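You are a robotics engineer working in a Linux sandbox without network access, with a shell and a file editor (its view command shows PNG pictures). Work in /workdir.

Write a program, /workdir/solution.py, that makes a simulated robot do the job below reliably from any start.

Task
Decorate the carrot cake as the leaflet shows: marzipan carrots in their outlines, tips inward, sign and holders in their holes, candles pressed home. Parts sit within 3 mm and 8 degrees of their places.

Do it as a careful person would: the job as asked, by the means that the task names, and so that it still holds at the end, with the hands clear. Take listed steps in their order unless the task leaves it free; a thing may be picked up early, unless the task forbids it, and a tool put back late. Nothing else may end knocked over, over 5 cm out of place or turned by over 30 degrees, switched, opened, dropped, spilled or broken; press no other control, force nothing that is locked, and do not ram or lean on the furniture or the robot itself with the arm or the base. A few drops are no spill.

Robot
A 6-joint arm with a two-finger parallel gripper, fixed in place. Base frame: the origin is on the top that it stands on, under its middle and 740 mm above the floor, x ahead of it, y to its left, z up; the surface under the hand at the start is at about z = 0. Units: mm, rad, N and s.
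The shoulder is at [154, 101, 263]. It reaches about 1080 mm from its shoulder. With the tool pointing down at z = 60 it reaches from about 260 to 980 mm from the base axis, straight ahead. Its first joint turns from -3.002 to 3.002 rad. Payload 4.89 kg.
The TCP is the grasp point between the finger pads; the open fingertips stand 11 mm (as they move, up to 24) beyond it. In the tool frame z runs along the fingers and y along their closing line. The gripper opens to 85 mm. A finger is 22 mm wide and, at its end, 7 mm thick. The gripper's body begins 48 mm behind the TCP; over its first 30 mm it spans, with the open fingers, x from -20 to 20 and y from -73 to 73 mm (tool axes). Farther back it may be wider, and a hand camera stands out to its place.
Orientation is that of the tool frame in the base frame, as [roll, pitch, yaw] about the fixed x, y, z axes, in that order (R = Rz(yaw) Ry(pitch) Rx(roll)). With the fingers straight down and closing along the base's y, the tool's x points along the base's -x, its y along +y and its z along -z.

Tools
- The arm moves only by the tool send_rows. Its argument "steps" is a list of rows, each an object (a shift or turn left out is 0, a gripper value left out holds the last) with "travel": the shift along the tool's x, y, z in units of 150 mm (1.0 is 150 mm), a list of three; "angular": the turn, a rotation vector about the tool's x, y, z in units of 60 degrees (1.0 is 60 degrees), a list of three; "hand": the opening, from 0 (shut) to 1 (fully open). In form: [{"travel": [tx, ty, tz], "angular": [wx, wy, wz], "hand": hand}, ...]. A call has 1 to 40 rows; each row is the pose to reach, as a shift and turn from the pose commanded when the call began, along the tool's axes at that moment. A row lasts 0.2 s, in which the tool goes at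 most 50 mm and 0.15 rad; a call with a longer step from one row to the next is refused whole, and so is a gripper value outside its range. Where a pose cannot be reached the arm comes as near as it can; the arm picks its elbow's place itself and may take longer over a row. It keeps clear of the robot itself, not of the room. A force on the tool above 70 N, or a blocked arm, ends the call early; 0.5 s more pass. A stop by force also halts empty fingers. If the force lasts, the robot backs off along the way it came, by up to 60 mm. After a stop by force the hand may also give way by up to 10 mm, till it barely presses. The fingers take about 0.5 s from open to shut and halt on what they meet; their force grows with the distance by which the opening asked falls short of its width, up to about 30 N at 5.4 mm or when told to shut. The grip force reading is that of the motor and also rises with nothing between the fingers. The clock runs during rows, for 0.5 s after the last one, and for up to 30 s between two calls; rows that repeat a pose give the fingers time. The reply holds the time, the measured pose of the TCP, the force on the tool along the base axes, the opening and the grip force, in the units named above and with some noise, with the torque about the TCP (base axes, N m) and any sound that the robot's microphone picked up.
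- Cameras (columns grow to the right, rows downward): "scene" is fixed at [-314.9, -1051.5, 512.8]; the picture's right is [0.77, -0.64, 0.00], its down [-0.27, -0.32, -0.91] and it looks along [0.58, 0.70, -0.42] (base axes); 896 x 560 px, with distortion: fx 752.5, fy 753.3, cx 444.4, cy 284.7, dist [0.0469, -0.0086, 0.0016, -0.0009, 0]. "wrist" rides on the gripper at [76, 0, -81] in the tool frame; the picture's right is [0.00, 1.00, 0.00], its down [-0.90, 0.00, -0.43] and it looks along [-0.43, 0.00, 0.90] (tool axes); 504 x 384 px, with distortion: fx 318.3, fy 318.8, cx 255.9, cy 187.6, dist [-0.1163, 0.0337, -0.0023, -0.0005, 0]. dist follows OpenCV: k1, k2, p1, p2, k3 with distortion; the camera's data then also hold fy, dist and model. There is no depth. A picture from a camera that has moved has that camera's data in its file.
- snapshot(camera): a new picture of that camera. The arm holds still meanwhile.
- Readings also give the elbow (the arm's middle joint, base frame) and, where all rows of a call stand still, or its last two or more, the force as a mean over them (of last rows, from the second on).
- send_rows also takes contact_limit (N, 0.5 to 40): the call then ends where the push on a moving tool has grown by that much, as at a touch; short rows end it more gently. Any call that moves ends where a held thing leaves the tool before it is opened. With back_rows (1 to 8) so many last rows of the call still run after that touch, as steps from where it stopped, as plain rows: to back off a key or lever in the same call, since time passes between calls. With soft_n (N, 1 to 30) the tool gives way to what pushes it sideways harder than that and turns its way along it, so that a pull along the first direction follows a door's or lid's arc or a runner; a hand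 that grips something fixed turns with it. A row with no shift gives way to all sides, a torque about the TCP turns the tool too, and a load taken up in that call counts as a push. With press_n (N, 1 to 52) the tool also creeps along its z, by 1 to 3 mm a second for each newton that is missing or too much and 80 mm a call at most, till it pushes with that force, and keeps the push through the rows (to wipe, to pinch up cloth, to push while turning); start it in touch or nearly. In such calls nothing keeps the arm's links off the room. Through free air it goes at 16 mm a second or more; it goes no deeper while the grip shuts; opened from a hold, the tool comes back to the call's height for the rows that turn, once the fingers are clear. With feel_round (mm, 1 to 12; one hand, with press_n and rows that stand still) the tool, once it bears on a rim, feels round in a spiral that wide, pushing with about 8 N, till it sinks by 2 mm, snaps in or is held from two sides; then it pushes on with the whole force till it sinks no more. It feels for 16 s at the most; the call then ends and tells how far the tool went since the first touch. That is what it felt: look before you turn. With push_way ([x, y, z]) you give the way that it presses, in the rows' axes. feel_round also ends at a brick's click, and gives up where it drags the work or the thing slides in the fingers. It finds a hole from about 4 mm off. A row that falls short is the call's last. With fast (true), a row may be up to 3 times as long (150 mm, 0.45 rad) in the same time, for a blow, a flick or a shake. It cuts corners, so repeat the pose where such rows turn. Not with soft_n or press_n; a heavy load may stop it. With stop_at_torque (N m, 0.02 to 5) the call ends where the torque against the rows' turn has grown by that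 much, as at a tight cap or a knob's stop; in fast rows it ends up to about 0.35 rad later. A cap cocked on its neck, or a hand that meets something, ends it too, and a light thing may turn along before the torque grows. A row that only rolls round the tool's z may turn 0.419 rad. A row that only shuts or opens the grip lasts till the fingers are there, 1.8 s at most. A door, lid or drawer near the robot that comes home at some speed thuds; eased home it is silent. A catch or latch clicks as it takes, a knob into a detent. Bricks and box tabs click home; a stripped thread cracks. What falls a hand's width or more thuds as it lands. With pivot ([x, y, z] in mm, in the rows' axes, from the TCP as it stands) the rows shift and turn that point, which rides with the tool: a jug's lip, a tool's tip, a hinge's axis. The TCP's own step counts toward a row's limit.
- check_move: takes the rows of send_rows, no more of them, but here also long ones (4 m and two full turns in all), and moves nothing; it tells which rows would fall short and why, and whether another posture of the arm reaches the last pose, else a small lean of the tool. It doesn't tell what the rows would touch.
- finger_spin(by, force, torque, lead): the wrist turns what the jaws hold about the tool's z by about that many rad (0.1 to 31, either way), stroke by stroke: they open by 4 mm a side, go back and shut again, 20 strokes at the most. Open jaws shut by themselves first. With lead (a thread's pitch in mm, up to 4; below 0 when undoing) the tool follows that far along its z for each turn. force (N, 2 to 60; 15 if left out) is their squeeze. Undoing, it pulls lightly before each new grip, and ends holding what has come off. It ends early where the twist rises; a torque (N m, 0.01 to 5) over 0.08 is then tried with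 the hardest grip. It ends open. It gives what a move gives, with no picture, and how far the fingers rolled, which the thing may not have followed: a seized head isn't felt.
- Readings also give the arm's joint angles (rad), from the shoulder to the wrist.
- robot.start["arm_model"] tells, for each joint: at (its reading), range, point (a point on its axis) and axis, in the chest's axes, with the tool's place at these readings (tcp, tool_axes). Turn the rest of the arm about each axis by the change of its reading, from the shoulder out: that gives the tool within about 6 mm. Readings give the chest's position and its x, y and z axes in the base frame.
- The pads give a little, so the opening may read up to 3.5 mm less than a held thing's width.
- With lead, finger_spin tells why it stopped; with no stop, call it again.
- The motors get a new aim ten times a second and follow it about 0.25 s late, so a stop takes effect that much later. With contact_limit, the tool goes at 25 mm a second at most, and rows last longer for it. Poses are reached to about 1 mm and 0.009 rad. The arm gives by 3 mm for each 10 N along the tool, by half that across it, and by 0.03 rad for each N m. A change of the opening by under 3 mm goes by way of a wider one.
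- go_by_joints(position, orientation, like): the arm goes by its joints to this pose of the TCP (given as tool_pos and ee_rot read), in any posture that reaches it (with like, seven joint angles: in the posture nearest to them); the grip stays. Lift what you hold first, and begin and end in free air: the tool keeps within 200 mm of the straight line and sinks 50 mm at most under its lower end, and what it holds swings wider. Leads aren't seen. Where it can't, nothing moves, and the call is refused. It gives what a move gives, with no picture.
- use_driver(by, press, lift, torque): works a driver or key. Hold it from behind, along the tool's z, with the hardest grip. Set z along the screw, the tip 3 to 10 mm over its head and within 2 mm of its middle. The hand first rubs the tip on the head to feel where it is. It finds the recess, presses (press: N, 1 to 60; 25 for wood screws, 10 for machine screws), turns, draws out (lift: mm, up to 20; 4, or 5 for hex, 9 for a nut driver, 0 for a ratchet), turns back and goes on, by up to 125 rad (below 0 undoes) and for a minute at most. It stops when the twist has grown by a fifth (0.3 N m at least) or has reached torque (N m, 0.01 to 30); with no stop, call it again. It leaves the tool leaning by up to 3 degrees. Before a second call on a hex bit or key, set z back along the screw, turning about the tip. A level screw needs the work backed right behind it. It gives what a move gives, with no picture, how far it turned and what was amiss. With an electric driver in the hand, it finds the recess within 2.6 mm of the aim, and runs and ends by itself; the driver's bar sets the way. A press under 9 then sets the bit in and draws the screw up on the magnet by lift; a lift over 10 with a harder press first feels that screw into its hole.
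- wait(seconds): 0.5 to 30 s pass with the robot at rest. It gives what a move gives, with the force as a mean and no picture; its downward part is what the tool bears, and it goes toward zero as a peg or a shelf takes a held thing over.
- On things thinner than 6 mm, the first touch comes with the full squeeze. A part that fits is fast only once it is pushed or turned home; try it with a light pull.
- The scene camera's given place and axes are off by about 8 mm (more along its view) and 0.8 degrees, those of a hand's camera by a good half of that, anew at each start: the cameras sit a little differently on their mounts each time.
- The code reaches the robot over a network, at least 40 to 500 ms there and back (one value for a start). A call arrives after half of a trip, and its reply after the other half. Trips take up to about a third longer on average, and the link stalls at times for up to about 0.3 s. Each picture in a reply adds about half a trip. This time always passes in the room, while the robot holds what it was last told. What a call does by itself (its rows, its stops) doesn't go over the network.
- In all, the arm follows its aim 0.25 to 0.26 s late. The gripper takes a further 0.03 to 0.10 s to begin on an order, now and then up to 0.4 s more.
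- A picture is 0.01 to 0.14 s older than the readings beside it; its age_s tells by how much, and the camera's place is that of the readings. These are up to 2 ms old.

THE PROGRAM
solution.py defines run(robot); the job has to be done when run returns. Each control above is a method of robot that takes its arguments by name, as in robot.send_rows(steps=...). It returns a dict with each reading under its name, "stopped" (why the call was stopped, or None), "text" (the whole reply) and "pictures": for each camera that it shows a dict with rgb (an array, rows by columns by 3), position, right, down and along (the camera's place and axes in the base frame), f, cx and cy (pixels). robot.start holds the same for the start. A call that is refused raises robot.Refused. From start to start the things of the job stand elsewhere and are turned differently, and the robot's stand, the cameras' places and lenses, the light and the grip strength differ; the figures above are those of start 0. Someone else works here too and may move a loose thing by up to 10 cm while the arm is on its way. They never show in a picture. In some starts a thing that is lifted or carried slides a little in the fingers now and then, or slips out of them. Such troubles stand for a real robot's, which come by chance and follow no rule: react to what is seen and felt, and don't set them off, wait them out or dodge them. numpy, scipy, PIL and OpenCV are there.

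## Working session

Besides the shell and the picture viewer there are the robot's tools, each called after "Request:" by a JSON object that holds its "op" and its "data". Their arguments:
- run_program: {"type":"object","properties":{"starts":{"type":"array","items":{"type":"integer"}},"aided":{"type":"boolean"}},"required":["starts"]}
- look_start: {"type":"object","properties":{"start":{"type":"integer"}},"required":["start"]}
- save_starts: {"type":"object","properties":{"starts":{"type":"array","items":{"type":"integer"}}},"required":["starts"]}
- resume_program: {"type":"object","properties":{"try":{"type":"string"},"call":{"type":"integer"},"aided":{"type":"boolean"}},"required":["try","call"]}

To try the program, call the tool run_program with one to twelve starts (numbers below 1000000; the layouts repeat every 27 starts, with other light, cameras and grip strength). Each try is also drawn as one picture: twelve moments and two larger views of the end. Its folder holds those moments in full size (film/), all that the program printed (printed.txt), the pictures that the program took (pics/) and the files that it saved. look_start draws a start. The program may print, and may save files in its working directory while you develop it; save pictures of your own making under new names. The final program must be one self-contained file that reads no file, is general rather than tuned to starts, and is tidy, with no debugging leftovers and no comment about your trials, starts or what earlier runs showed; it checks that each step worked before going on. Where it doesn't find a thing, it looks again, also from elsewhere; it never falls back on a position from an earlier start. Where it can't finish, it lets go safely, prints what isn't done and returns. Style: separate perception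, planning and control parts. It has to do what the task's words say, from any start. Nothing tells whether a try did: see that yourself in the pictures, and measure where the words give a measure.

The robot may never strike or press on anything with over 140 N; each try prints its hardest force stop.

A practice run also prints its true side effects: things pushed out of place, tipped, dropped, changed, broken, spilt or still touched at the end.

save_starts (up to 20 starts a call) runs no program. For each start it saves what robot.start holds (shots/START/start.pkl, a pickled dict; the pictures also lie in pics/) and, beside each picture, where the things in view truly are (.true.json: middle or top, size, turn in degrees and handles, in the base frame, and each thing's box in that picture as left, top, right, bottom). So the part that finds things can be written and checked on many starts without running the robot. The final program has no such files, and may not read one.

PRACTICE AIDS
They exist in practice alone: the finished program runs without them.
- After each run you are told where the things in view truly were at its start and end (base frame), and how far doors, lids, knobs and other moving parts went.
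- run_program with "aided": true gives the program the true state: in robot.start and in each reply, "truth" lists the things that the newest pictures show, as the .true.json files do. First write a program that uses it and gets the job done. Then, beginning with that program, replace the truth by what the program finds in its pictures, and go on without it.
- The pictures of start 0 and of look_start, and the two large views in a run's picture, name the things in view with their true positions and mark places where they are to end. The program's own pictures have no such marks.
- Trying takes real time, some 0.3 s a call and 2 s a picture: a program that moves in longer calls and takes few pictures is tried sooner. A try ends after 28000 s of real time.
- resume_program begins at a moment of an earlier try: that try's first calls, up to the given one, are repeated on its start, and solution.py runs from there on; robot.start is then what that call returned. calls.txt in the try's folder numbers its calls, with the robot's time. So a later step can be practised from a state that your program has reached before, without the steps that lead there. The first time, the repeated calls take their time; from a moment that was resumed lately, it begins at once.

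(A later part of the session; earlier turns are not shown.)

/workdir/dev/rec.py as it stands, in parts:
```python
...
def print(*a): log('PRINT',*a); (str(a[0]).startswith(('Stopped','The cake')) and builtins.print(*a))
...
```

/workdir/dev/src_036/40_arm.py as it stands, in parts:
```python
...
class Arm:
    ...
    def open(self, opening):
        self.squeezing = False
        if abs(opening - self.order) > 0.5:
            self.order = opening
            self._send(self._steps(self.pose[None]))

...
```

View /workdir/runs/038_start1010/film.png

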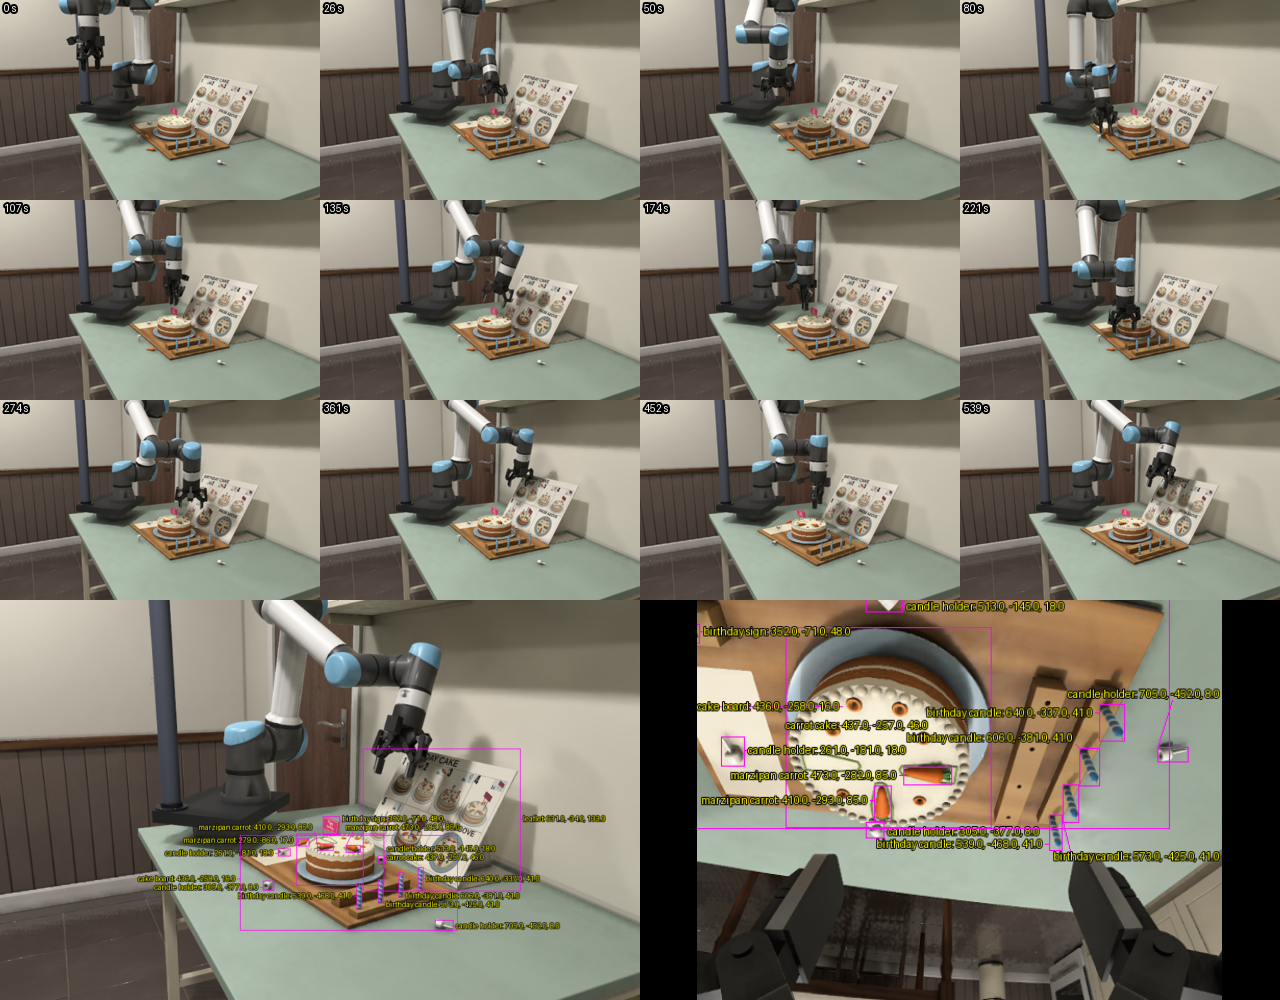

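```bash
cd /workdir && cat src/50_scout.py
```

```text
class Pilot:
    """Brings the hand from one place to another."""

    def __init__(self, arm, paths):
        self.arm, self.paths, self.world = arm, paths, paths.world

    @property
    def hand(self):
        held = self.world.held
        return Hand(self.arm.opening) if held is None else Hand(self.arm.opening, carry(held.pose, held.kind.skin))

    def way_to(self, goal, then=(), hand=None, without=None):
        """Rows to a pose, if the robot agrees to them and to going on through some more poses; else None."""
        if self.paths.from_refused(self.paths.kinematics.joints(np.array([goal, *then]))[0]).min() < 0:
            return None
        rows = self.paths.route(self.arm.pose, goal, hand or self.hand, without)
        refused = None if rows is None else self.arm.refusal(rows, then)
        if refused is None:
            return rows
        self.paths.shun(refused)
        return None

    def travel(self, goal, then=()):
        """Goes to a pose if there is a way, and one on through some more poses; tells whether it went."""
        rows = self.way_to(goal, then)
        if rows is not None:
            self.arm.follow(rows)
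        return rows is not None

    def get_ready(self):
        """Brings an arm that stands cramped, stretched or in another posture to where it can set out."""
        for _ in range(3):
            if self.paths.is_roomy(self.arm.joints, self.hand):
                return
            for q in self.paths.way_home(self.arm.joints):
                self.arm.swing(self.paths.kinematics.poses(q), q)
        raise Trouble("the arm does not get out of its posture")

    def get_clear(self):
        """Feels the way out of a tight spot, and up from among the things."""
        for _ in range(6):
            ways = (way for way in self.paths.escapes(self.arm.pose, self.hand)
                    if self.arm.refusal(straight(self.arm.pose, shift(way) @ self.arm.pose, 12)) is None)
            way = next(ways, None)
            if way is None:
                return
            self.arm.feel(way, 5.0, 5.0)

    def narrow(self, opening):
        """Brings the empty fingers to an opening or less, away from anything that they could catch."""
        if opening < self.arm.order:
            if not self.paths.can_flex(self.arm.pose, self.arm.opening, opening):
                self.get_clear()
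            self.arm.open(opening)


class Scout:
    """Takes the hand's camera round, and keeps what is known of the world up to date."""

    CALIBRATION_VIEWS = ((190, 5), (170, 35), (250, 35), (170, 35), (220, 35))
    SEARCH_ROUNDS = 3

    def __init__(self, pilot):
        self.pilot, self.arm, self.world = pilot, pilot.arm, pilot.world
        self.mount, self.cast, self.first_view = CAMERA_MOUNT, None, None
        self.cells = grid(*(np.arange(low + 10, high, 20) for low, high in WORK_AREA.T), [0])
        self.looks, self.likeliest = np.zeros(len(self.cells), int), np.array([-40.0, 0, 0])
        self.holder_astray = False

    def view(self):
        view = self.arm.snapshot(self.mount)
        view.cast = view.cast if self.cast is None else self.cast
        return view

    def look(self, target, distance, **manner):
        """A view of a point, or None if the arm can get to no place from which it shows."""
        hand = self.pilot.hand if self.world.held else Hand(FULL_OPENING)
        for farther in (1, 1.35):
            poses = self.pilot.paths.viewpoints(self.arm.pose, target, distance * farther, hand, self.mount, **manner)
            if any(self.pilot.travel(pose) for pose in islice(poses, 10)):
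                if not self.world.held:
                    self.arm.open(FULL_OPENING)
                return self.view()
        return None

    def looks_at(self, target, distance, leans, earlier=(), **manner):
        """Views of a point from different sides."""
        views = []
        for lean in leans:
            views.append(self.look(target, distance, earlier=[*earlier, *views], lean=lean * DEG, **manner))
            if views[-1] is None:
                raise Trouble("the camera cannot get there")
        return views

    # ---- The board, the cake and the camera's own place

    def get_bearings(self, first_overview):
        self.pilot.get_ready()
        self._find_board(first_overview)
        for _ in range(3):
            views = self._calibrate(self._find_cake())
            if views:
                break
        else:
            raise Trouble("the cake's top does not show clearly")
        self.cast = colour_cast(views, self.world.board)
        for view in views:
            view.cast = self.cast
        self.world.board = fit_board(views, self.world)[0]
        self.world.parts += [Part(kind, self.world.board @ home) for kind in LEAFLET_ORDER for home in kind.homes]
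        for view in views:
            self._notice(view)

    def _find_board(self, overview):
        views = [overview]
        for heading in np.array([0, -45, 45, -80, 80]) * DEG:
            self.world.board = find_board(views)
            if self.world.board is not None:
                view = self.look(carry(self.world.board, [-60, 0, 40]), 350, height=200, lean=10 * DEG)
                if view is not None:
                    view.cast = self.cast = colour_cast([view], self.world.board)
                    self.world.board, count = fit_board([view], self.world)
                    if count > 30:
                        self.first_view = view
                        return
            self.world.board = None
            view = self.look(carry(turn(Z, heading), 500 * X), 440, height=290) or self.arm.overview()
            view.cast = colour_cast([view])
            views = [*(earlier for earlier in views if earlier.tool is not None), view]
        raise Trouble("the board is nowhere to be seen")

    def track_board(self):
        """Measures the board's pose anew, and takes note if it has moved."""
        views = self.looks_at(carry(self.world.board, [-40, 0, 40]), 350, (10, 25), height=200)
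        board, count = fit_board(views, self.world)
        if count > 50 and not alike(board, self.world.board, 2, 0.5 * DEG):
            self.world.move_board(board)

    def _find_cake(self):
        """The cake's rough pose, by wide views over the board."""
        for place in ([-60, 0], [-60, 0], [-150, 150], [-150, -150], [20, 180], [20, -180]):
            target = carry(self.world.board, [*place, 40])
            view, self.first_view = self.first_view or self.look(target, 350, height=200), None
            if view is not None:
                cake, score = spot_cake(view, target, 280)
                if score > 0.1:
                    return cake
        raise Trouble("the cake is nowhere to be seen")

    def _calibrate(self, rough):
        """Measures the camera's mount and the cake's pose together; gives the views, or None if they disagree."""
        self.world.cake, views, marks = rough, [], []
        for distance, lean in self.CALIBRATION_VIEWS:
            view = self.look(rough[:3, 3], distance, earlier=views, lean=lean * DEG, height=115, varied=True)
            found = view and cake_alone(view, rough[:3, 3])
            if found:
                views.append(view)
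                self.world.cake, marks = found[0], marks + found[1]
        if len(views) < 4:
            return None
        _, cake = calibrate(views, marks, self.world.cake)
        marks = cake_marks(views, cake, (), 3)
        mount, cake = calibrate(views, marks, cake)
        if min(support([some for some in marks if some.view is view], cake) for view in views) < 35:
            return None
        self.mount, self.world.cake = mount, cake
        return views

    def _covers(self, view):
        """Convex shapes that may hide the cake's top."""
        things = [(part.kind, part.pose) for part in self.world.seated()]
        things += [(held.kind, view.tool @ held.pose) for held in [self.world.held] if held]
        return [carry(pose, points) for kind, pose in things for _, points in kind.pieces]

    def _cake_in(self, views, guess, spread):
        """The cake's pose near a guess, if the views bear one out."""
        move = guess @ inverse(self.world.cake)
        covers = [carry(move, points) for points in self._covers(views[-1])]
        cake, marks = fit_cake(views, Belief(guess, spread, guess), covers)
        return cake if support(marks, cake) > 16 * len(views) else None

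    def cake_stayed(self, view):
        """Whether a view shows the cake where it was."""
        cake = self._cake_in([view], self.world.cake, [2, 2, 0.3, 0.003, 0.003, 0.03])
        return cake is not None and np.abs(carry(cake, RINGS) - carry(self.world.cake, RINGS)).max() < 1.0

    def track_cake(self):
        """Measures the cake's pose anew, wherever it is now, and gives the views that show it."""
        guess = self.world.cake
        for _ in range(4):
            views = self.looks_at(guess[:3, 3], 200, (20, 20), height=115)
            cake = self._cake_in(views, guess, [3, 3, 1, 0.01, 0.01, 0.03])
            if cake is None:
                cake = self._cake_in(views, spot_cake(views[-1], guess[:3, 3], 120)[0], [10, 10, 6, 0.1, 0.1, 0.1])
            if cake is not None:
                self.world.move_cake(cake)
                return views
            guess = self._find_cake()
            self.world.move_cake(guess)
        raise Trouble("the cake's top does not show clearly")

    def _in_place(self, part, pose, score, views):
        """Whether views show a thing in its seat. A white holder on white icing shows by hiding its ring."""
        if part.kind is HOLDER:
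            return max(ring_shown(view, self.world.cake, HOLDER_HOLES[part.seat]) for view in views) < 0.5
        coloured = max(colour_shown(view, part.kind, pose) for view in views) > 0.2
        least_score = 0.27 if coloured and part.kind is not CARROT else 0.42
        return score > least_score and self.world.fits_seat(part.kind, pose, part.seat)

    def inspect(self):
        """Looks at everything on the cake; what is not in its place counts as loose again."""
        views, doubtful = self.track_cake(), self.world.seated()
        if doubtful and doubtful[-1].kind is CARROT:
            pose, views = self._roll_of(doubtful[-1], views)
            doubtful[-1].pose = pose if is_rolled(pose) else doubtful[-1].pose
        for more in (True, True, False):
            fits = {part: fit_part(views, part.kind, Belief(part.pose, [2, 2, 2, 0.06, 0.06, 0.08]), self.world)
                    for part in doubtful}
            doubtful = [part for part, fit in fits.items() if not self._in_place(part, *fit, views)]
            if not doubtful:
                return
            if more:
                views = views[-2:] + self.looks_at(doubtful[0].position, 190, (28, 28), views, height=115)
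        for part in doubtful:
            print(f"A {part.kind.name} is not in its place.")
            self.expect(part, fits[part][0], sure=fits[part][1] > 0.42)

    # ---- Loose things

    def _sought(self):
        return [kind for kind in LEAFLET_ORDER
                if sum(part.kind is kind and part.sure for part in self.world.parts) < len(kind.seats)]

    def _spot(self, views, kind, *where):
        """Fits of loose things. Icing can look like a holder, so none counts on the cake unless one fell there."""
        return [(pose, score) for pose, score in spot_parts(views, kind, self.world, *where)
                if kind is not HOLDER or self.holder_astray or not self.world.on_cake(Part(kind, pose))]

    def _notice(self, view, least_score=0.56):
        """Adds the loose things that a view shows, and marks off the ground that it shows."""
        for kind in self._sought():
            for pose, score in self._spot([view], kind):
                if score > least_score and all(gap(pose[:3, 3], part.position) > 18 for part in self.world.parts):
                    self.world.parts.append(Part(kind, pose, sure=False))
        points = carry(self.world.board, self.cells + 16 * Z)
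        shown = view.read(cv2.erode(view.clear, np.ones((21, 21)), borderValue=0), view.project(points)) > 0.9
        shown &= (np.linalg.norm(view.eye - points, axis=1) < 440) & (angle_between(view.eye - points, Z) < 48 * DEG)
        self.looks += shown & self.world.in_sight(view.eye, points)

    def search(self, kind, count):
        """Looks over the table, least seen parts first, until so many loose things of a kind are known."""
        points = carry(self.world.board, self.cells + 16 * Z)
        walls = [CAKE_SOLIDS[1].moved(self.world.cake), LEAFLET.moved(self.world.board), ROBOT_STAND[1]]
        self.looks[clearance(walls, points[:, None], 1) < 0] = self.SEARCH_ROUNDS
        likely = np.exp(-np.linalg.norm((self.cells - self.likeliest)[:, :2] / [200, 300], axis=1) ** 2)
        apart = np.linalg.norm(self.cells[:, None] - self.cells, axis=-1)
        while len(self.world.loose(kind)) < count and self.looks.min() < self.SEARCH_ROUNDS:
            done = self.looks.min()
            worth = np.exp(-(apart / 130) ** 2) @ (likely * (self.looks == done))
            cell = np.argmax(worth * (self.looks == done))
            view = self.look(points[cell], 320 - 40 * done, height=125, lean=(8 + 12 * done) * DEG)
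            if view is not None:
                self._notice(view, 0.56 - 0.08 * done)
            self.looks[(apart[cell] < 65) & (self.looks == done)] += 1

    def expect(self, part, pose, sure=False):
        """Takes note that a thing is loose, and about here."""
        self.world.parts = [other for other in self.world.parts if other is not part]
        self.world.parts.append(replace(part, pose=pose, seat=None, sure=sure))
        self.looks[:], self.likeliest = 0, carry(inverse(self.world.board), pose[:3, 3])
        self.holder_astray |= part.kind is HOLDER and gap(pose[:2, 3], self.world.cake[:2, 3]) < 105

    def examine(self, part):
        """Measures a loose thing and its neighbours from close by; gives the views, or None if it is gone."""
        tall = part.position[2] - self.world.ground(part.position) > 15
        views = self.looks_at(part.position, 190, (40, 40) if tall and part.kind is not HOLDER else (20, 20), height=55)
        middle = part.position.copy()
        for kind in {part.kind, CARROT, HOLDER} & {*self.world.lacking()}:
            fits = [fit_part(views, kind, Belief(known.pose, [3, 3, 2, 0.1, 0.1, 0.1]), self.world)
                    for known in self.world.near(kind, middle, 15) if known.sure and known.seat is None]
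            fits = [settled(views, kind, *fit, self.world) for fit in fits]
            if kind is not part.kind or not fits or fits[0][1] < 0.6 or kind in (CARROT, HOLDER):
                fits += self._spot(views, kind, middle, 110 if kind is part.kind else 65)
            self._merge(kind, fits, part)
        if part.kind is CARROT and part in self.world.parts:
            part.pose, views = self._roll_of(part, views)
        return views if part in self.world.parts else None

    def _roll_of(self, carrot, views):
        """A carrot's pose with its true side up, as further views from its sides show it; and all the views."""
        with suppress(Trouble):
            views = views + self.looks_at(carrot.position, 175, (50, 50), views, height=55)
        return right_way_up(views, carrot.pose, self.world), views

    def _merge(self, kind, fits, examined):
        """Brings the known things of a kind into line with fresh fits."""
        white_on_white = kind is examined.kind is HOLDER and self.world.on_cake(examined)
        confirmed, least_score = [], 0.36 if white_on_white else 0.48
        for pose, score in sorted(fits, key=lambda fit: -fit[1]):
            if score > least_score and all(gap(pose[:3, 3], other.position) > 12 for other in confirmed):
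                known = [part for part in self.world.near(kind, pose[:3, 3], 25) if part not in confirmed]
                if not known:
                    known = [Part(kind, pose, sure=False)]
                    self.world.parts += known
                if known[0].seat is None:
                    known[0].pose = upright_frame(kind, pose)
                    known[0].sure |= known[0] is examined
                confirmed.append(known[0])
        if examined.kind is kind and examined not in confirmed:
            self.world.parts.remove(examined)
            if examined.sure:
                self.looks[:], self.likeliest = 0, carry(inverse(self.world.board), examined.position)

    def _turn_of(self, part):
        """Sorts loose things: those on the cake first, those that gave trouble last, else by distance."""
        return part.failures - 2 * self.world.on_cake(part), gap(part.position, self.arm.pose[:3, 3])

    def find(self, kind, latest=False):
        """A loose thing of a kind, or the one that was let go last, freshly measured; and the views of it."""
        count = len(self.world.loose(kind)) if latest else 1
        for _ in range(12):
            self.search(kind, count)
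            loose = self.world.loose(kind)
            if not loose:
                break
            part = loose[-1] if latest else min(loose, key=self._turn_of)
            part.failures += 1
            views = self.examine(part)
            if views:
                part.failures -= 1
                return part, views
        raise Missing(f"no further {kind.name} is to be seen")

    def confirm(self, part, views):
        """Refines a thing's pose by a view from where the hand is, and makes sure that it is still there."""
        view = self.view()
        pose, score = fit_part([*views, view], part.kind, Belief(part.pose, [1, 1, 1, 0.05, 0.05, 0.05]),
                               self.world, (1.5, 1))
        alone, _ = fit_part([view], part.kind, Belief(pose, [1, 1, 1, 0.05, 0.05, 0.05]), self.world, (1.5, 1))
        fits = agreement([view], part.kind, alone, self.world)
        if len(fits) > 20 and fits.mean() < 0.35:
            raise Trouble(f"the {part.kind.name} is no longer where it was")
        pose = settled([*views, view], part.kind, pose, score, self.world)[0]
        part.pose = nearest_spin(part.kind, pose, part.pose)
```

```bash
cd /workdir && cat src/32_plan_path.py src/40_arm.py; awk '{printf "%s:%s:%s ", $1,$2,substr($4,1,4)} END{print ""}' runs/038_start1010/calls.txt | cut -c1-6000; ls runs/038_start1010/pics | tr '\n' ' ' | cut -c1-2500
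```

```text
@dataclass
class Hand:
    """The hand's opening and, in the tool's frame, points on what it holds."""

    opening: float
    load: np.ndarray = field(default_factory=lambda: np.zeros((0, 3)))

    @property
    def points(self):
        return np.concatenate([finger_points(round(self.opening)), self.load])

    @property
    def spheres(self):
        return hand_spheres(round(self.opening))

    def lowest(self, poses, spare=0.0):
        """The height of the lowest point, with some room to spare round all but the fingers."""
        spheres = carry(poses, self.spheres[:, :3])[..., 2] - self.spheres[:, 3] - spare
        return np.minimum(carry(poses, self.points)[..., 2].min(axis=-1), spheres.min(axis=-1))


class Paths:
    """Plans motions of the arm that keep clear of everything in the world."""

    ROW_SHIFT, ROW_TURN = 42.0, 0.12
    TRAVEL_MARGIN = 14.0
    JOINT_EFFORT = np.array([1.5, 1.5, 1.5, 0.8, 0.8, 0.6])
    HOME = np.array([-90, -10, 122, 112, 90, -90]) * DEG

    def __init__(self, kinematics, world):
        self.kinematics, self.world = kinematics, world
        self.random, self.refused = np.random.default_rng(0), []

    def shun(self, pose):
        """Takes note that the robot finds a pose out of reach."""
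        self.refused.append(self.kinematics.joints(pose)[0])

    def from_refused(self, q):
        """How well joint angles keep clear of all those that the robot has refused, in about mm."""
        apart = np.abs(q[..., None, :5] - np.reshape(self.refused, (-1, 6))[:, :5]).max(axis=-1)
        return 4 * (apart.min(axis=-1, initial=np.pi) / DEG - 2.5)

    def slack(self, poses, hand, solids, most=20.0):
        """Free room round fingers, hand and arm beyond what each needs; -inf out of reach."""
        q, reached = self.kinematics.joints(poses)
        centres, radii = self.kinematics.spheres(q)
        bodies = [(carry(poses, hand.points), 0.0, 0.0, 4.0),
                  (carry(poses, hand.spheres[:, :3]), hand.spheres[:, 3], 3.0, 6.0),
                  (centres, radii, 8.0, 8.0)]
        room = np.where(reached, np.minimum(self.from_refused(q), most), -np.inf)
        for points, radius, from_things, from_stand in bodies:
            for group, need in ((solids, from_things), (ROBOT_STAND, from_stand)):
                room = np.minimum(room, clearance(group, points, most + need, radius) - need)
        return room

    def can_flex(self, poses, *openings):
        """Whether the fingers have room to go from one opening to another."""
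        swept = np.concatenate([finger_points(round(opening)) for opening in np.linspace(*openings, 6)])
        return clearance(self.world.solids(), carry(poses, swept), 6) > 5

    def effort(self, start, q):
        return np.linalg.norm((q - start) * self.JOINT_EFFORT, axis=-1)

    def _rows(self, waypoints, fineness=1):
        """Tool poses along straight lines in joint space."""
        rows = []
        for a, b in zip(waypoints, waypoints[1:]):
            poses = self.kinematics.poses(np.linspace(a, b, 9))
            steps = inverse(poses[:-1]) @ poses[1:]
            count = 8 * max(np.linalg.norm(steps[:, :3, 3], axis=1).max() / self.ROW_SHIFT,
                            np.linalg.norm(rotation_vector(steps), axis=1).max() / self.ROW_TURN)
            rows.append(np.linspace(a, b, fineness * int(np.ceil(count)) + 1)[1:])
        return self.kinematics.poses(np.concatenate(rows))

    def _raised(self, pose, hand, solids, height):
        """Joint angles as far above a pose as is free, up to where the hand clears `height`."""
        rise = np.linspace(0, max(height - hand.lowest(pose), 0), 9)
        poses = shift(rise[:, None] * Z) @ pose
        room = self.slack(poses, hand, solids)
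        q = self.kinematics.joints(poses)[0]
        free = (room > min(room[0], self.TRAVEL_MARGIN) - 0.5) & (np.abs(q[:, 5] - q[0, 5]) < 1)
        return q[max(np.cumprod(free).sum() - 1, 0)]

    def route(self, start, goal, hand, without=None):
        """Rows from one tool pose to another, over the loose things unless the way is short; or None."""
        solids, ends = self.world.solids(without), np.stack([start, goal])
        first, last = self.kinematics.joints(ends)[0]
        low = min(hand.lowest(ends).min(), CLUTTER_HEIGHT) - 12
        heights = [0] * (gap(start[:3, 3], goal[:3, 3]) < 160) + [CLUTTER_HEIGHT + 15, 180, 250]
        raised = np.array([[self._raised(end, hand, solids, height) for end in ends] for height in heights])
        tops = self.kinematics.poses(raised)
        top_room = np.maximum(self.slack(tops, hand, solids), -20)
        for attempt in range(100):
            level, spread = attempt % len(heights), 0.6 * np.sqrt(attempt // len(heights) / 25)
            a, b = raised[level]
            vias = [(a + b) / 2 + spread * self.random.normal(size=6) * [0.8, 0.5, 0.5, 1, 1, 0.5]] if spread else []
            poses = self._rows([a, *vias, b], fineness=2)
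            from_ends = np.linalg.norm(poses[:, None, :3, 3] - tops[level, :, :3, 3], axis=-1)
            need = (top_room[level] + (0.1 if attempt < 50 else 0.03) * from_ends).min(axis=1)
            if np.all(hand.lowest(poses) > low) and np.all(
                    self.slack(poses, hand, solids) > np.minimum(need, self.TRAVEL_MARGIN) - 1):
                return self._rows([first, a, *vias, b, last])
        return None

    def is_roomy(self, q, hand):
        """Whether joint angles are of the posture that is planned for, and leave room to set out."""
        pose = self.kinematics.poses(q[None])
        return np.allclose(self.kinematics.joints(pose)[0], q) and self.slack(pose, hand, self.world.solids())[0] > 5

    def way_home(self, q):
        """Joint angles on a way from any posture to HOME. An arm that leans back first swings clear of its post."""
        waypoints = [q, *[np.r_[0, q[1:]]] * int(q[1] < -45 * DEG), self.HOME]
        return np.concatenate([np.linspace(a, b, int(np.abs(b - a).max() / (40 * DEG)) + 2)[1:]
                               for a, b in zip(waypoints, waypoints[1:])])

    def escapes(self, start, hand):
        """Short shifts of the tool that give it more room or bring it over the things, best first."""
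        ways = 35 * unit(grid(*[(-1, 0, 1)] * 3))
        poses = shift(ways[:, None] * np.linspace(0, 1, 6)[:, None]) @ start
        room = np.maximum(self.slack(poses, hand, self.world.solids(), self.TRAVEL_MARGIN), -20)
        ease = room + 0.2 * np.minimum(hand.lowest(poses), CLUTTER_HEIGHT + 15)
        gains = np.where(room.min(axis=1) > np.minimum(room[:, 0], 5) - 1, ease[:, -1] - ease[:, 0], 0)
        return ways[np.argsort(-gains)[:np.sum(gains > 0.5)]]

    def viewpoints(self, start, target, distance, hand, mount, earlier=(), lean=15 * DEG, height=45.0, varied=False):
        """Tool poses from which the hand's camera sees a point, best first.

        They look from about `lean` off the vertical and keep the hand above `height`. They look from
        another side than the earlier views did; `varied` ones also turn and tilt the hand otherwise.
        """
        tilts = [np.eye(4)] + [turn(axis, angle * DEG) for axis in (X, Y) for angle in (-40, -20, 20, 40)]
        spins = turn(Z, np.arange(18) * 20 * DEG)
        tools = (spins[:, None] @ TOOL_DOWN @ np.array(tilts)).reshape(-1, 4, 4)
        aims = unit([[0, -0.1, 1], [-0.28, -0.15, 1], [0.28, -0.15, 1], [0, -0.28, 1]])
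        cameras = np.repeat(tools @ mount, len(aims), axis=0)
        rays = (cameras[:, :3, :3] @ np.tile(aims, (len(tools), 1))[..., None])[..., 0]
        cameras[:, :3, 3] = target - distance * rays
        poses = cameras @ inverse(mount)
        q, reached = self.kinematics.joints(poses)
        cost = self.effort(self.kinematics.joints(start)[0], q) + 3 * np.abs(angle_between(rays, -Z) - lean)
        cost += angle_between(poses[:, :3, 2], -Z) + 0.2 * (np.arange(len(poses)) % len(aims) > 0)
        for view in earlier:
            cost += 14 * np.maximum(38 * DEG - angle_between(rays, target - view.eye), 0)
            if varied:
                turned = np.linalg.norm(rotation_vector(inverse(view.tool) @ poses), axis=1)
                cost += 6 * np.maximum(75 * DEG - turned, 0)
                cost += 4 * (angle_between(view.tool[2, :3], poses[:, 2, :3]) < 10 * DEG)
        under = [part for part in self.world.parts if part.seat is not None or gap(part.position, target) < 15]
        usable = reached & (hand.lowest(poses) > height)
        usable[usable] = self.world.in_sight(cameras[usable, :3, 3], target + 8 * Z, under, skip=25, margin=6)
        order, solids = np.flatnonzero(usable)[np.argsort(cost[usable])], self.world.solids()
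        for batch in filter(len, np.array_split(poses[order], len(order) // 40 + 1)):
            roomy = self.slack(batch, hand, solids) > self.TRAVEL_MARGIN
            yield from batch[roomy & self.can_flex(batch, 0, FULL_OPENING)]


# ======================================================================================
# Control
# ======================================================================================


class Trouble(Exception):
    """A step did not go as planned."""


class Missing(Exception):
    """A thing that the job needs cannot be found."""


class Arm:
    """Moves the tool along poses given in the base frame, and reads the robot's senses."""

    def __init__(self, robot):
        self.robot, self.reading = robot, robot.start
        self.order, self.squeezing = FULL_OPENING, False
        self.heard = ""
        self.camera_biases = [self._camera_bias(robot.start["pictures"]["wrist"])]

    @property
    def pose(self):
        return pose_of(Rotation.from_euler("xyz", self.reading["ee_rot"]).as_matrix(), self.reading["tool_pos"])

    @property
    def joints(self):
        return np.delete(self.reading["joint angles"], 2)

    @property
    def opening(self):
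        return float(self.reading["opening"])

    @property
    def holding(self):
        return self.squeezing and self.opening > self.order + 1.5

    def _steps(self, poses):
        """Rows for poses; their rotation vectors run on past half a turn without a jump."""
        moves = inverse(self.pose) @ poses
        steps, last = [], np.zeros(3)
        for move, vector in zip(moves, rotation_vector(moves)):
            last = min(vector, vector - 2 * np.pi * unit(vector), key=lambda option: gap(option, last))
            steps.append({"travel": (move[:3, 3] / 150).tolist(), "angular": (last / (60 * DEG)).tolist(),
                          "hand": self.order / FULL_OPENING})
        return steps

    def _send(self, steps, **options):
        """Sends rows, and tells whether they were cut short."""
        try:
            self.reading = self.robot.send_rows(steps=steps, **options)
        except self.robot.Refused as refusal:
            raise Trouble(f"a move was refused: {refusal}") from refusal
        self.heard += "".join(line for line in self.reading["text"].splitlines() if "heard" in line)
        return bool(self.reading["stopped"]) or "out of reach" in self.reading["text"]

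    def refusal(self, poses, then=()):
        """The first pose that the robot itself finds out of reach on a way and on through some more, or None."""
        some = np.unique(np.linspace(0, len(poses) - 1, 40 - len(then)).round().astype(int))
        poses = np.array([*poses[some], *then])
        try:
            row = re.search(r"fall short.*?row (\d+)", self.robot.check_move(steps=self._steps(poses))["text"])
        except self.robot.Refused:
            return poses[len(poses) // 2]
        return row and poses[int(row[1]) - 1]

    def follow(self, poses):
        """Goes through poses in free air."""
        while len(poses):
            turned = np.linalg.norm(rotation_vector(inverse(self.pose) @ poses[:39]), axis=1)
            count = max(int(np.cumprod(turned < 2.0).sum()), 1)
            steps, poses = self._steps(poses[:count]), poses[count:]
            if self._send(steps if len(poses) else steps + steps[-1:]):
                raise Trouble(f"a move ended early: {self.reading['stopped'] or 'out of reach'}")

    def swing(self, pose, joints):
        """Goes by the joints to a pose, in the posture of some joint angles; stays where it is if it cannot."""
        with suppress(self.robot.Refused):
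            self.reading = self.robot.go_by_joints(
                position=pose[:3, 3].tolist(), orientation=Rotation.from_matrix(pose[:3, :3]).as_euler("xyz").tolist(),
                like=np.insert(joints, 2, 0).tolist())

    def glide(self, goal, stride=12.0):
        """Goes straight to a pose in free air."""
        self.follow(straight(self.pose, goal, stride))

    def settle(self, goal, point):
        """Shifts the tool until a point that rides with it is where it would be at the goal."""
        for share in (0.9, 0.6):
            miss = carry(goal, point) - carry(self.pose, point)
            if np.linalg.norm(miss) > 0.65:
                self.follow(straight(self.pose, shift(share * miss) @ self.pose, 5.0))

    def feel(self, vector, limit, stride=1.0, **options):
        """Shifts the tool slowly until its push has grown by `limit` N, and tells whether it did."""
        poses = straight(self.pose, shift(vector) @ self.pose, max(stride, np.linalg.norm(vector) / 38))
        steps = self._steps(poses)
        return self._send(steps + steps[-1:], contact_limit=limit, **options)

    def rub(self, vector, force):
        """Shifts the tool slowly while it bears down with a force."""
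        steps = self._steps(straight(self.pose, shift(vector) @ self.pose, 1.5))
        self._send(steps + steps[-1:], press_n=force, push_way=(-self.pose[2, :3]).tolist())

    def open(self, opening):
        self.squeezing = False
        if abs(opening - self.order) > 0.5:
            self.order = opening
            self._send(self._steps(self.pose[None]))

    def squeeze(self, width):
        """Grips with the full force, but shuts no farther than that takes, for the fingers grow as they shut."""
        self.open(max(width - 16, 0))
        self.squeezing = True

    def _camera_bias(self, picture):
        return picture["position"] - carry(self.pose, CAMERA_MOUNT[:3, 3])

    def snapshot(self, mount):
        """A view from the hand. The place given with it tells how far the arm has settled since its last reading."""
        picture = self.robot.snapshot(camera="wrist")["pictures"]["wrist"]
        self.camera_biases.append(self._camera_bias(picture))
        creep = self.camera_biases[-1] - np.median(self.camera_biases, axis=0)
        trust = 0.5 + 0.5 * ramp(np.linalg.norm(creep), 0.4, 0.7)
        return View(picture, shift(trust * creep) @ self.pose, self.opening, mount)

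    def overview(self):
        return View(self.robot.snapshot(camera="scene")["pictures"]["scene"])
1:2.0:chec 2:4.5:send 3:4.7:snap 4:6.0:chec 5:7.9:send 6:8.1:snap 7:9.0:chec 8:12.5:send 9:12.7:snap 10:13.7:chec 11:17.1:send 12:17.3:snap 13:18.3:chec 14:22.4:send 15:26.5:send 16:27.6:send 17:27.8:snap 18:28.8:chec 19:32.5:send 20:32.7:snap 21:39.2:chec 22:41.3:send 23:41.5:snap 24:42.5:chec 25:44.2:send 26:44.4:snap 27:46.0:chec 28:49.5:send 29:49.7:snap 30:50.8:chec 31:52.7:send 32:52.9:snap 33:55.7:chec 34:57.8:send 35:58.2:snap 36:58.5:chec 37:62.6:send 38:62.8:snap 39:64.2:chec 40:65.9:send 41:66.1:snap 42:66.5:chec 43:69.4:send 44:69.6:snap 45:71.7:send 46:71.9:chec 47:75.2:send 48:75.5:chec 49:75.7:snap 50:77.1:send 51:80.3:send 52:81.5:send 53:82.6:send 54:84.7:send 55:85.8:send 56:87.1:send 57:89.0:send 58:89.2:chec 59:93.5:send 60:94.7:send 61:94.8:snap 62:96.9:send 63:98.0:send 64:100.2:send 65:101.3:send 66:103.4:send 67:105.1:send 68:105.3:chec 69:107.0:send 70:108.3:send 71:108.5:snap 72:108.8:chec 73:112.7:send 74:112.9:snap 75:113.3:chec 76:115.2:send 77:115.4:snap 78:115.8:chec 79:119.8:send 80:121.2:send 81:121.3:snap 82:122.3:chec 83:126.4:send 84:127.5:send 85:127.6:snap 86:128.0:chec 87:132.3:send 88:132.5:snap 89:132.9:chec 90:135.2:send 91:135.4:snap 92:135.8:chec 93:138.1:send 94:138.2:snap 95:138.8:chec 96:141.5:send 97:141.7:snap 98:142.1:chec 99:146.0:send 100:146.2:snap 101:147.9:chec 102:150.6:send 103:150.7:snap 104:151.1:chec 105:153.2:send 106:153.4:snap 107:155.4:send 108:155.7:chec 109:158.5:send 110:158.8:chec 111:159.0:snap 112:160.3:send 113:163.6:send 114:164.7:send 115:165.8:send 116:167.9:send 117:169.0:send 118:170.3:send 119:171.6:send 120:173.5:send 121:173.7:chec 122:174.9:send 123:176.1:send 124:176.2:snap 125:176.6:chec 126:178.1:send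 127:178.3:snap 128:178.7:chec 129:182.6:send 130:182.7:snap 131:183.1:chec 132:186.6:send 133:187.7:send 134:188.0:snap 135:190.0:send 136:191.1:send 137:192.2:send 138:194.7:send 139:195.8:send 140:197.9:send 141:199.6:send 142:199.8:chec 143:201.3:send 144:202.6:send 145:203.0:snap 146:203.4:chec 147:207.3:send 148:207.5:snap 149:207.8:chec 150:209.8:send 151:210.0:snap 152:210.3:chec 153:213.0:send 154:213.2:snap 155:214.1:chec 156:216.2:send 157:216.4:snap 158:216.7:chec 159:220.6:send 160:220.8:snap 161:221.6:chec 162:223.3:send 163:223.6:snap 164:223.9:chec 165:225.8:send 166:226.0:snap 167:228.0:send 168:228.2:chec 169:232.1:send 170:232.3:chec 171:232.5:snap 172:233.9:send 173:237.2:send 174:238.3:send 175:239.4:send 176:241.7:send 177:242.8:send 178:243.9:send 179:245.0:send 180:246.3:send 181:248.2:send 182:248.4:chec 183:251.3:send 184:252.4:send 185:252.6:snap 186:254.7:send 187:255.8:send 188:256.9:send 189:259.3:send 190:260.4:send 191:262.5:send 192:264.2:send 193:264.5:chec 194:265.6:send 195:266.9:send 196:267.1:snap 197:267.4:chec 198:270.7:send 199:270.9:snap 200:271.3:chec 201:274.2:send 202:274.4:snap 203:274.7:chec 204:276.6:send 205:276.8:snap 206:277.9:chec 207:281.1:send 208:281.2:snap 209:281.6:chec 210:283.9:send 211:284.1:snap 212:285.1:chec 213:288.5:send 214:288.7:snap 215:290.1:chec 216:292.0:send 217:292.2:snap 218:294.7:chec 219:297.0:send 220:297.2:snap 221:297.6:chec 222:299.9:send 223:300.0:snap 224:301.1:chec 225:305.4:send 226:306.5:send 227:306.7:snap 228:307.8:chec 229:311.8:send 230:314.3:send 231:314.5:snap 232:316.6:chec 233:318.9:send 234:319.1:snap 235:319.4:chec 236:321.5:send 237:321.7:snap 238:323.0:chec 239:325.5:send 240:325.6:snap 241:327.8:chec 242:331.9:send 243:335.6:send 244:335.8:snap 245:336.5:chec 246:340.6:send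 247:344.3:send 248:344.5:snap 249:346.1:chec 250:348.8:send 251:349.0:snap 252:349.7:chec 253:351.6:send 254:351.8:snap 255:353.7:chec 256:356.4:send 257:356.8:snap 258:361.5:chec 259:363.7:send 260:363.9:snap 261:364.2:chec 262:367.8:send 263:367.9:snap 264:369.1:chec 265:371.4:send 266:371.6:snap 267:373.0:chec 268:375.2:send 269:375.4:snap 270:376.2:chec 271:378.1:send 272:378.3:snap 273:379.6:chec 274:383.6:send 275:385.3:send 276:385.6:snap 277:386.2:chec 278:388.5:send 279:388.7:snap 280:389.4:chec 281:393.6:send 282:393.8:snap 283:399.5:chec 284:401.6:send 285:401.8:snap 286:402.1:chec 287:405.0:send 288:405.2:snap 289:406.2:chec 290:410.6:send 291:411.9:send 292:412.1:snap 293:413.1:chec 294:415.2:send 295:415.4:snap 296:416.1:chec 297:421.0:send 298:421.2:snap 299:422.1:chec 300:424.6:send 301:424.8:snap 302:425.1:chec 303:429.0:send 304:429.2:snap 305:430.1:chec 306:435.6:send 307:435.8:snap 308:436.4:chec 309:439.4:send 310:439.6:snap 311:440.1:chec 312:443.4:send 313:443.6:snap 314:444.1:chec 315:447.8:send 316:448.0:snap 317:449.7:chec 318:451.6:send 319:452.0:snap 320:452.4:chec 321:455.6:send 322:455.8:snap 323:457.1:chec 324:458.8:send 325:459.0:snap 326:459.9:chec 327:464.3:send 328:465.6:send 329:465.7:snap 330:466.2:chec 331:468.7:send 332:468.9:snap 333:470.2:chec 334:472.0:send 335:472.2:snap 336:473.5:chec 337:476.2:send 338:476.4:snap 339:476.7:chec 340:480.6:send 341:480.8:snap 342:482.0:chec 343:484.5:send 344:484.7:snap 345:488.8:chec 346:490.7:send 347:490.9:snap 348:491.2:chec 349:495.1:send 350:495.3:snap 351:496.8:chec 352:498.1:send 353:498.3:snap 354:498.6:chec 355:502.6:send 356:502.7:snap 357:503.7:chec 358:505.2:send 359:505.4:snap 360:505.7:chec 361:507.6:send 362:507.8:snap 363:509.6:send 364:509.8:chec 365:513.7:send 366:516.8:send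 367:517.1:chec 368:517.3:snap 369:518.8:send 370:522.1:send 371:523.2:send 372:525.3:send 373:526.3:send 374:527.5:send 375:529.0:send 376:531.1:send 377:531.3:chec 378:533.0:send 379:534.3:send 380:534.5:snap 381:534.9:chec 382:538.3:send 383:538.5:snap 
000_scene.json 000_scene.png 000_wrist.json 000_wrist.png 003_wrist.json 003_wrist.png 007_wrist.json 007_wrist.png 011_wrist.json 011_wrist.png 014_wrist.json 014_wrist.png 021_wrist.json 021_wrist.png 025_wrist.json 025_wrist.png 029_wrist.json 029_wrist.png 032_wrist.json 032_wrist.png 037_wrist.json 037_wrist.png 040_wrist.json 040_wrist.png 044_wrist.json 044_wrist.png 048_wrist.json 048_wrist.png 051_wrist.json 051_wrist.png 055_wrist.json 055_wrist.png 061_wrist.json 061_wrist.png 076_wrist.json 076_wrist.png 088_wrist.json 088_wrist.png 092_wrist.json 092_wrist.png 095_wrist.json 095_wrist.png 100_wrist.json 100_wrist.png 105_wrist.json 105_wrist.png 108_wrist.json 108_wrist.png 112_wrist.json 112_wrist.png 115_wrist.json 115_wrist.png 118_wrist.json 118_wrist.png 122_wrist.json 122_wrist.png 125_wrist.json 125_wrist.png 128_wrist.json 128_wrist.png 134_wrist.json 134_wrist.png 149_wrist.json 149_wrist.png 152_wrist.json 152_wrist.png 155_wrist.json 155_wrist.png 160_wrist.json 160_wrist.png 172_wrist.json 172_wrist.png 176_wrist.json 176_wrist.png 179_wrist.json 179_wrist.png 182_wrist.json 182_wrist.png 185_wrist.json 185_wrist.png 189_wrist.json 189_wrist.png 192_wrist.json 192_wrist.png 195_wrist.json 195_wrist.png 201_wrist.json 201_wrist.png 216_wrist.json 216_wrist.png 228_wrist.json 228_wrist.png 231_wrist.json 231_wrist.png 235_wrist.json 235_wrist.png 238_wrist.json 238_wrist.png 241_wrist.json 241_wrist.png 244_wrist.json 244_wrist.png 247_wrist.json 247_wrist.png 251_wrist.json 251_wrist.png 254_wrist.json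 254_wrist.png 257_wrist.json 257_wrist.png 262_wrist.json 262_wrist.png 266_wrist.json 266_wrist.png 269_wrist.json 269_wrist.png 273_wrist.json 273_wrist.png 276_wrist.json 276_wrist.png 280_wrist.json 280_wrist.png 285_wrist.json 285_wrist.png 288_wrist.json 288_wrist.png 291_wrist.json 291_wrist.png 294_wrist.json 294_wrist.png 298_wrist.json 298_wrist.png 301_wrist.json 301_wrist.png 304_wrist.json 304_wrist.png 307_wrist.json 307_wrist.png 310_wrist.json 310_wrist.png 315_wrist.json 315_wrist.png 318_wrist.json 318_wrist.png 321_wrist.json 321_wrist.png 324_wrist.json 324_wrist.png 328_wrist.json 328_wrist.png 332_wrist.json 332_wrist.png 335_wrist.json 335_wrist.png 338_wrist.json 338_wrist.png 341_wrist.json 341_wrist.png 345_wrist.json 345_wrist.png 348_wrist.json 348_wrist.png 351_wrist.json 351_wrist.png 354_wrist.json 354_wrist.png 357_wrist.json 357_wrist.png 360_wrist.json 360_wrist.png 364_wrist.json 364_wrist.png 367_wr
```

```bash
cd /workdir && cat > dev/sheet.py <<'EOF'
import sys,glob,cv2,numpy as np,os
run,a,b=sys.argv[1],int(sys.argv[2]),int(sys.argv[3]); cols=int(sys.argv[4]); sc=float(sys.argv[5])
fs=sorted(glob.glob(f'runs/{run}/pics/*_wrist.png'))[1:]
ts=[l.split()[:2] for l in open(f'runs/{run}/calls.txt') if 'snapshot' in l]
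ims=[]
for i in range(a,min(b,len(fs))):
    im=cv2.resize(cv2.imread(fs[i]),None,fx=sc,fy=sc,interpolation=cv2.INTER_AREA)
    cv2.putText(im,f"{i} c{ts[i][0]} {ts[i][1]}s",(3,14),0,0.45,(0,255,255),1)
    ims.append(im)
while len(ims)%cols: ims.append(ims[0]*0)
cv2.imwrite('pics/a.png',np.vstack([np.hstack(ims[i:i+cols]) for i in range(0,len(ims),cols)]))
print(len(fs),len(ts))
EOF
./py dev/sheet.py 038_start1010 14 62 8 0.42; cp pics/a.png pics/b.png; ./py dev/sheet.py 038_start1010 62 110 8 0.42; cat src/17_world.py
```

```text
100 100
100 100


@dataclass(eq=False)
class Part:
    """A thing to put on the cake. Its seat is the place on the cake in which it was seen to sit."""

    kind: Kind
    pose: np.ndarray
    seat: int = None
    sure: bool = True
    failures: int = 0
    tried: tuple = ()       # the tool's poses in which it has been pinched or shoved

    @property
    def position(self):
        return self.pose[:3, 3]


@dataclass
class World:
    """What is known of the things on the table; the pose of the held one is in the tool's frame."""

    board: np.ndarray = None
    cake: np.ndarray = None
    parts: list = field(default_factory=list)
    held: Part = None

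    def loose(self, kind):
        return [part for part in self.parts if part.kind is kind and part.seat is None]

    def seated(self, kind=None):
        return [part for part in self.parts if kind in (None, part.kind) and part.seat is not None]

    def lacking(self):
        """The kinds of the things that the cake still lacks, one by one in the leaflet's order."""
        return [kind for kind in LEAFLET_ORDER for _ in self.free_seats(kind)]

    def move_cake(self, pose):
        for part in self.seated():
            part.pose = pose @ inverse(self.cake) @ part.pose
        self.cake = pose

    def move_board(self, pose):
        """Takes note that the board has moved, and with it all that is on it."""
        move = pose @ inverse(self.board)
        riders = [part for part in self.parts if part.seat is None
                  and within(carry(inverse(self.board), part.position)[:2], -BOARD_HALF, BOARD_HALF)]
        for part in riders:
            part.pose = move @ part.pose
        self.move_cake(move @ self.cake)
        self.board = pose

    def free_seats(self, kind):
        return sorted(set(range(len(kind.seats))) - {part.seat for part in self.seated(kind)})

    def sockets(self, kind):
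        """The poses in which a loose thing may stand in a hole."""
        seats = [self.cake @ kind.seats[seat] for seat in self.free_seats(kind) if kind.depth]
        return seats + [self.board @ home for home in kind.homes]

    def on_cake(self, part):
        return gap(part.position, self.cake[:3, 3]) < 85

    def put_in(self, part, seat):
        """Takes note that a thing is in a seat; if that was the last one, any more of its kind were mistaken."""
        self.parts.append(replace(part, pose=self.cake @ part.kind.seats[seat], seat=seat, sure=True))
        self.parts = [other for other in self.parts if other.seat is not None or self.free_seats(other.kind)]

    def forget_unsure(self, near):
        self.parts = [part for part in self.parts if part.sure or gap(part.position, near) > 60]

    def fits_seat(self, kind, pose, seat, proud=2.5):
        """Whether a thing in a pose is in a place on the cake, standing out by `proud` mm at most."""
        off = inverse(self.cake @ kind.seats[seat]) @ pose
        turned = angle_between(off[:3, 2], Z) if kind.round else np.linalg.norm(rotation_vector(off))
        return np.hypot(*off[:2, 3]) < kind.leeway[0] and -4 < off[2, 3] < proud and turned < kind.leeway[1] * DEG

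    def seat_under(self, part):
        """The free hole in which a loose thing stands, if it does."""
        return next((seat for seat in self.free_seats(part.kind)
                     if part.kind.depth and self.fits_seat(part.kind, part.pose, seat, part.kind.depth - 3)), None)

    def fixtures(self):
        board = [] if self.board is None else furniture(self.board)
        cake = [] if self.cake is None else [solid.moved(self.cake) for solid in CAKE_SOLIDS]
        return [TABLE, *board, *cake]

    def solids(self, *without):
        parts = [part for part in self.parts if part not in without]
        return self.fixtures() + [solid.moved(part.pose) for part in parts for solid in part.kind.solids]

    def near(self, kind, point, reach):
        """The known parts of a kind within reach of a point, nearest first."""
        parts = [part for part in self.parts if part.kind is kind and gap(part.position, point) < reach]
        return sorted(parts, key=lambda part: gap(part.position, point))

    def in_sight(self, eyes, points, without=(), skip=2.0, margin=-0.3):
        """Whether the lines from points toward eyes are free, but for their first `skip` mm."""
        steps = skip + np.linspace(0, 11.5, 18)[:, None] ** 2
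        lines = points[..., None, :] + unit(eyes - points)[..., None, :] * steps
        unsure = [part for part in self.parts if not part.sure]
        return clearance(self.solids(*without, *unsure)[1:] + ROBOT_STAND, lines, margin + 1) > margin

    def ground(self, points):
        """The height of the table, board, racks or cake under or over points."""
        levels = np.arange(0, 90.0)
        columns = points[..., None, :] * [1, 1, 0] + levels[:, None] * Z
        inside = [solid.distance(columns) < 0.5 for solid in self.fixtures()]
        return np.max(levels * np.any(inside, axis=0), axis=-1)
```

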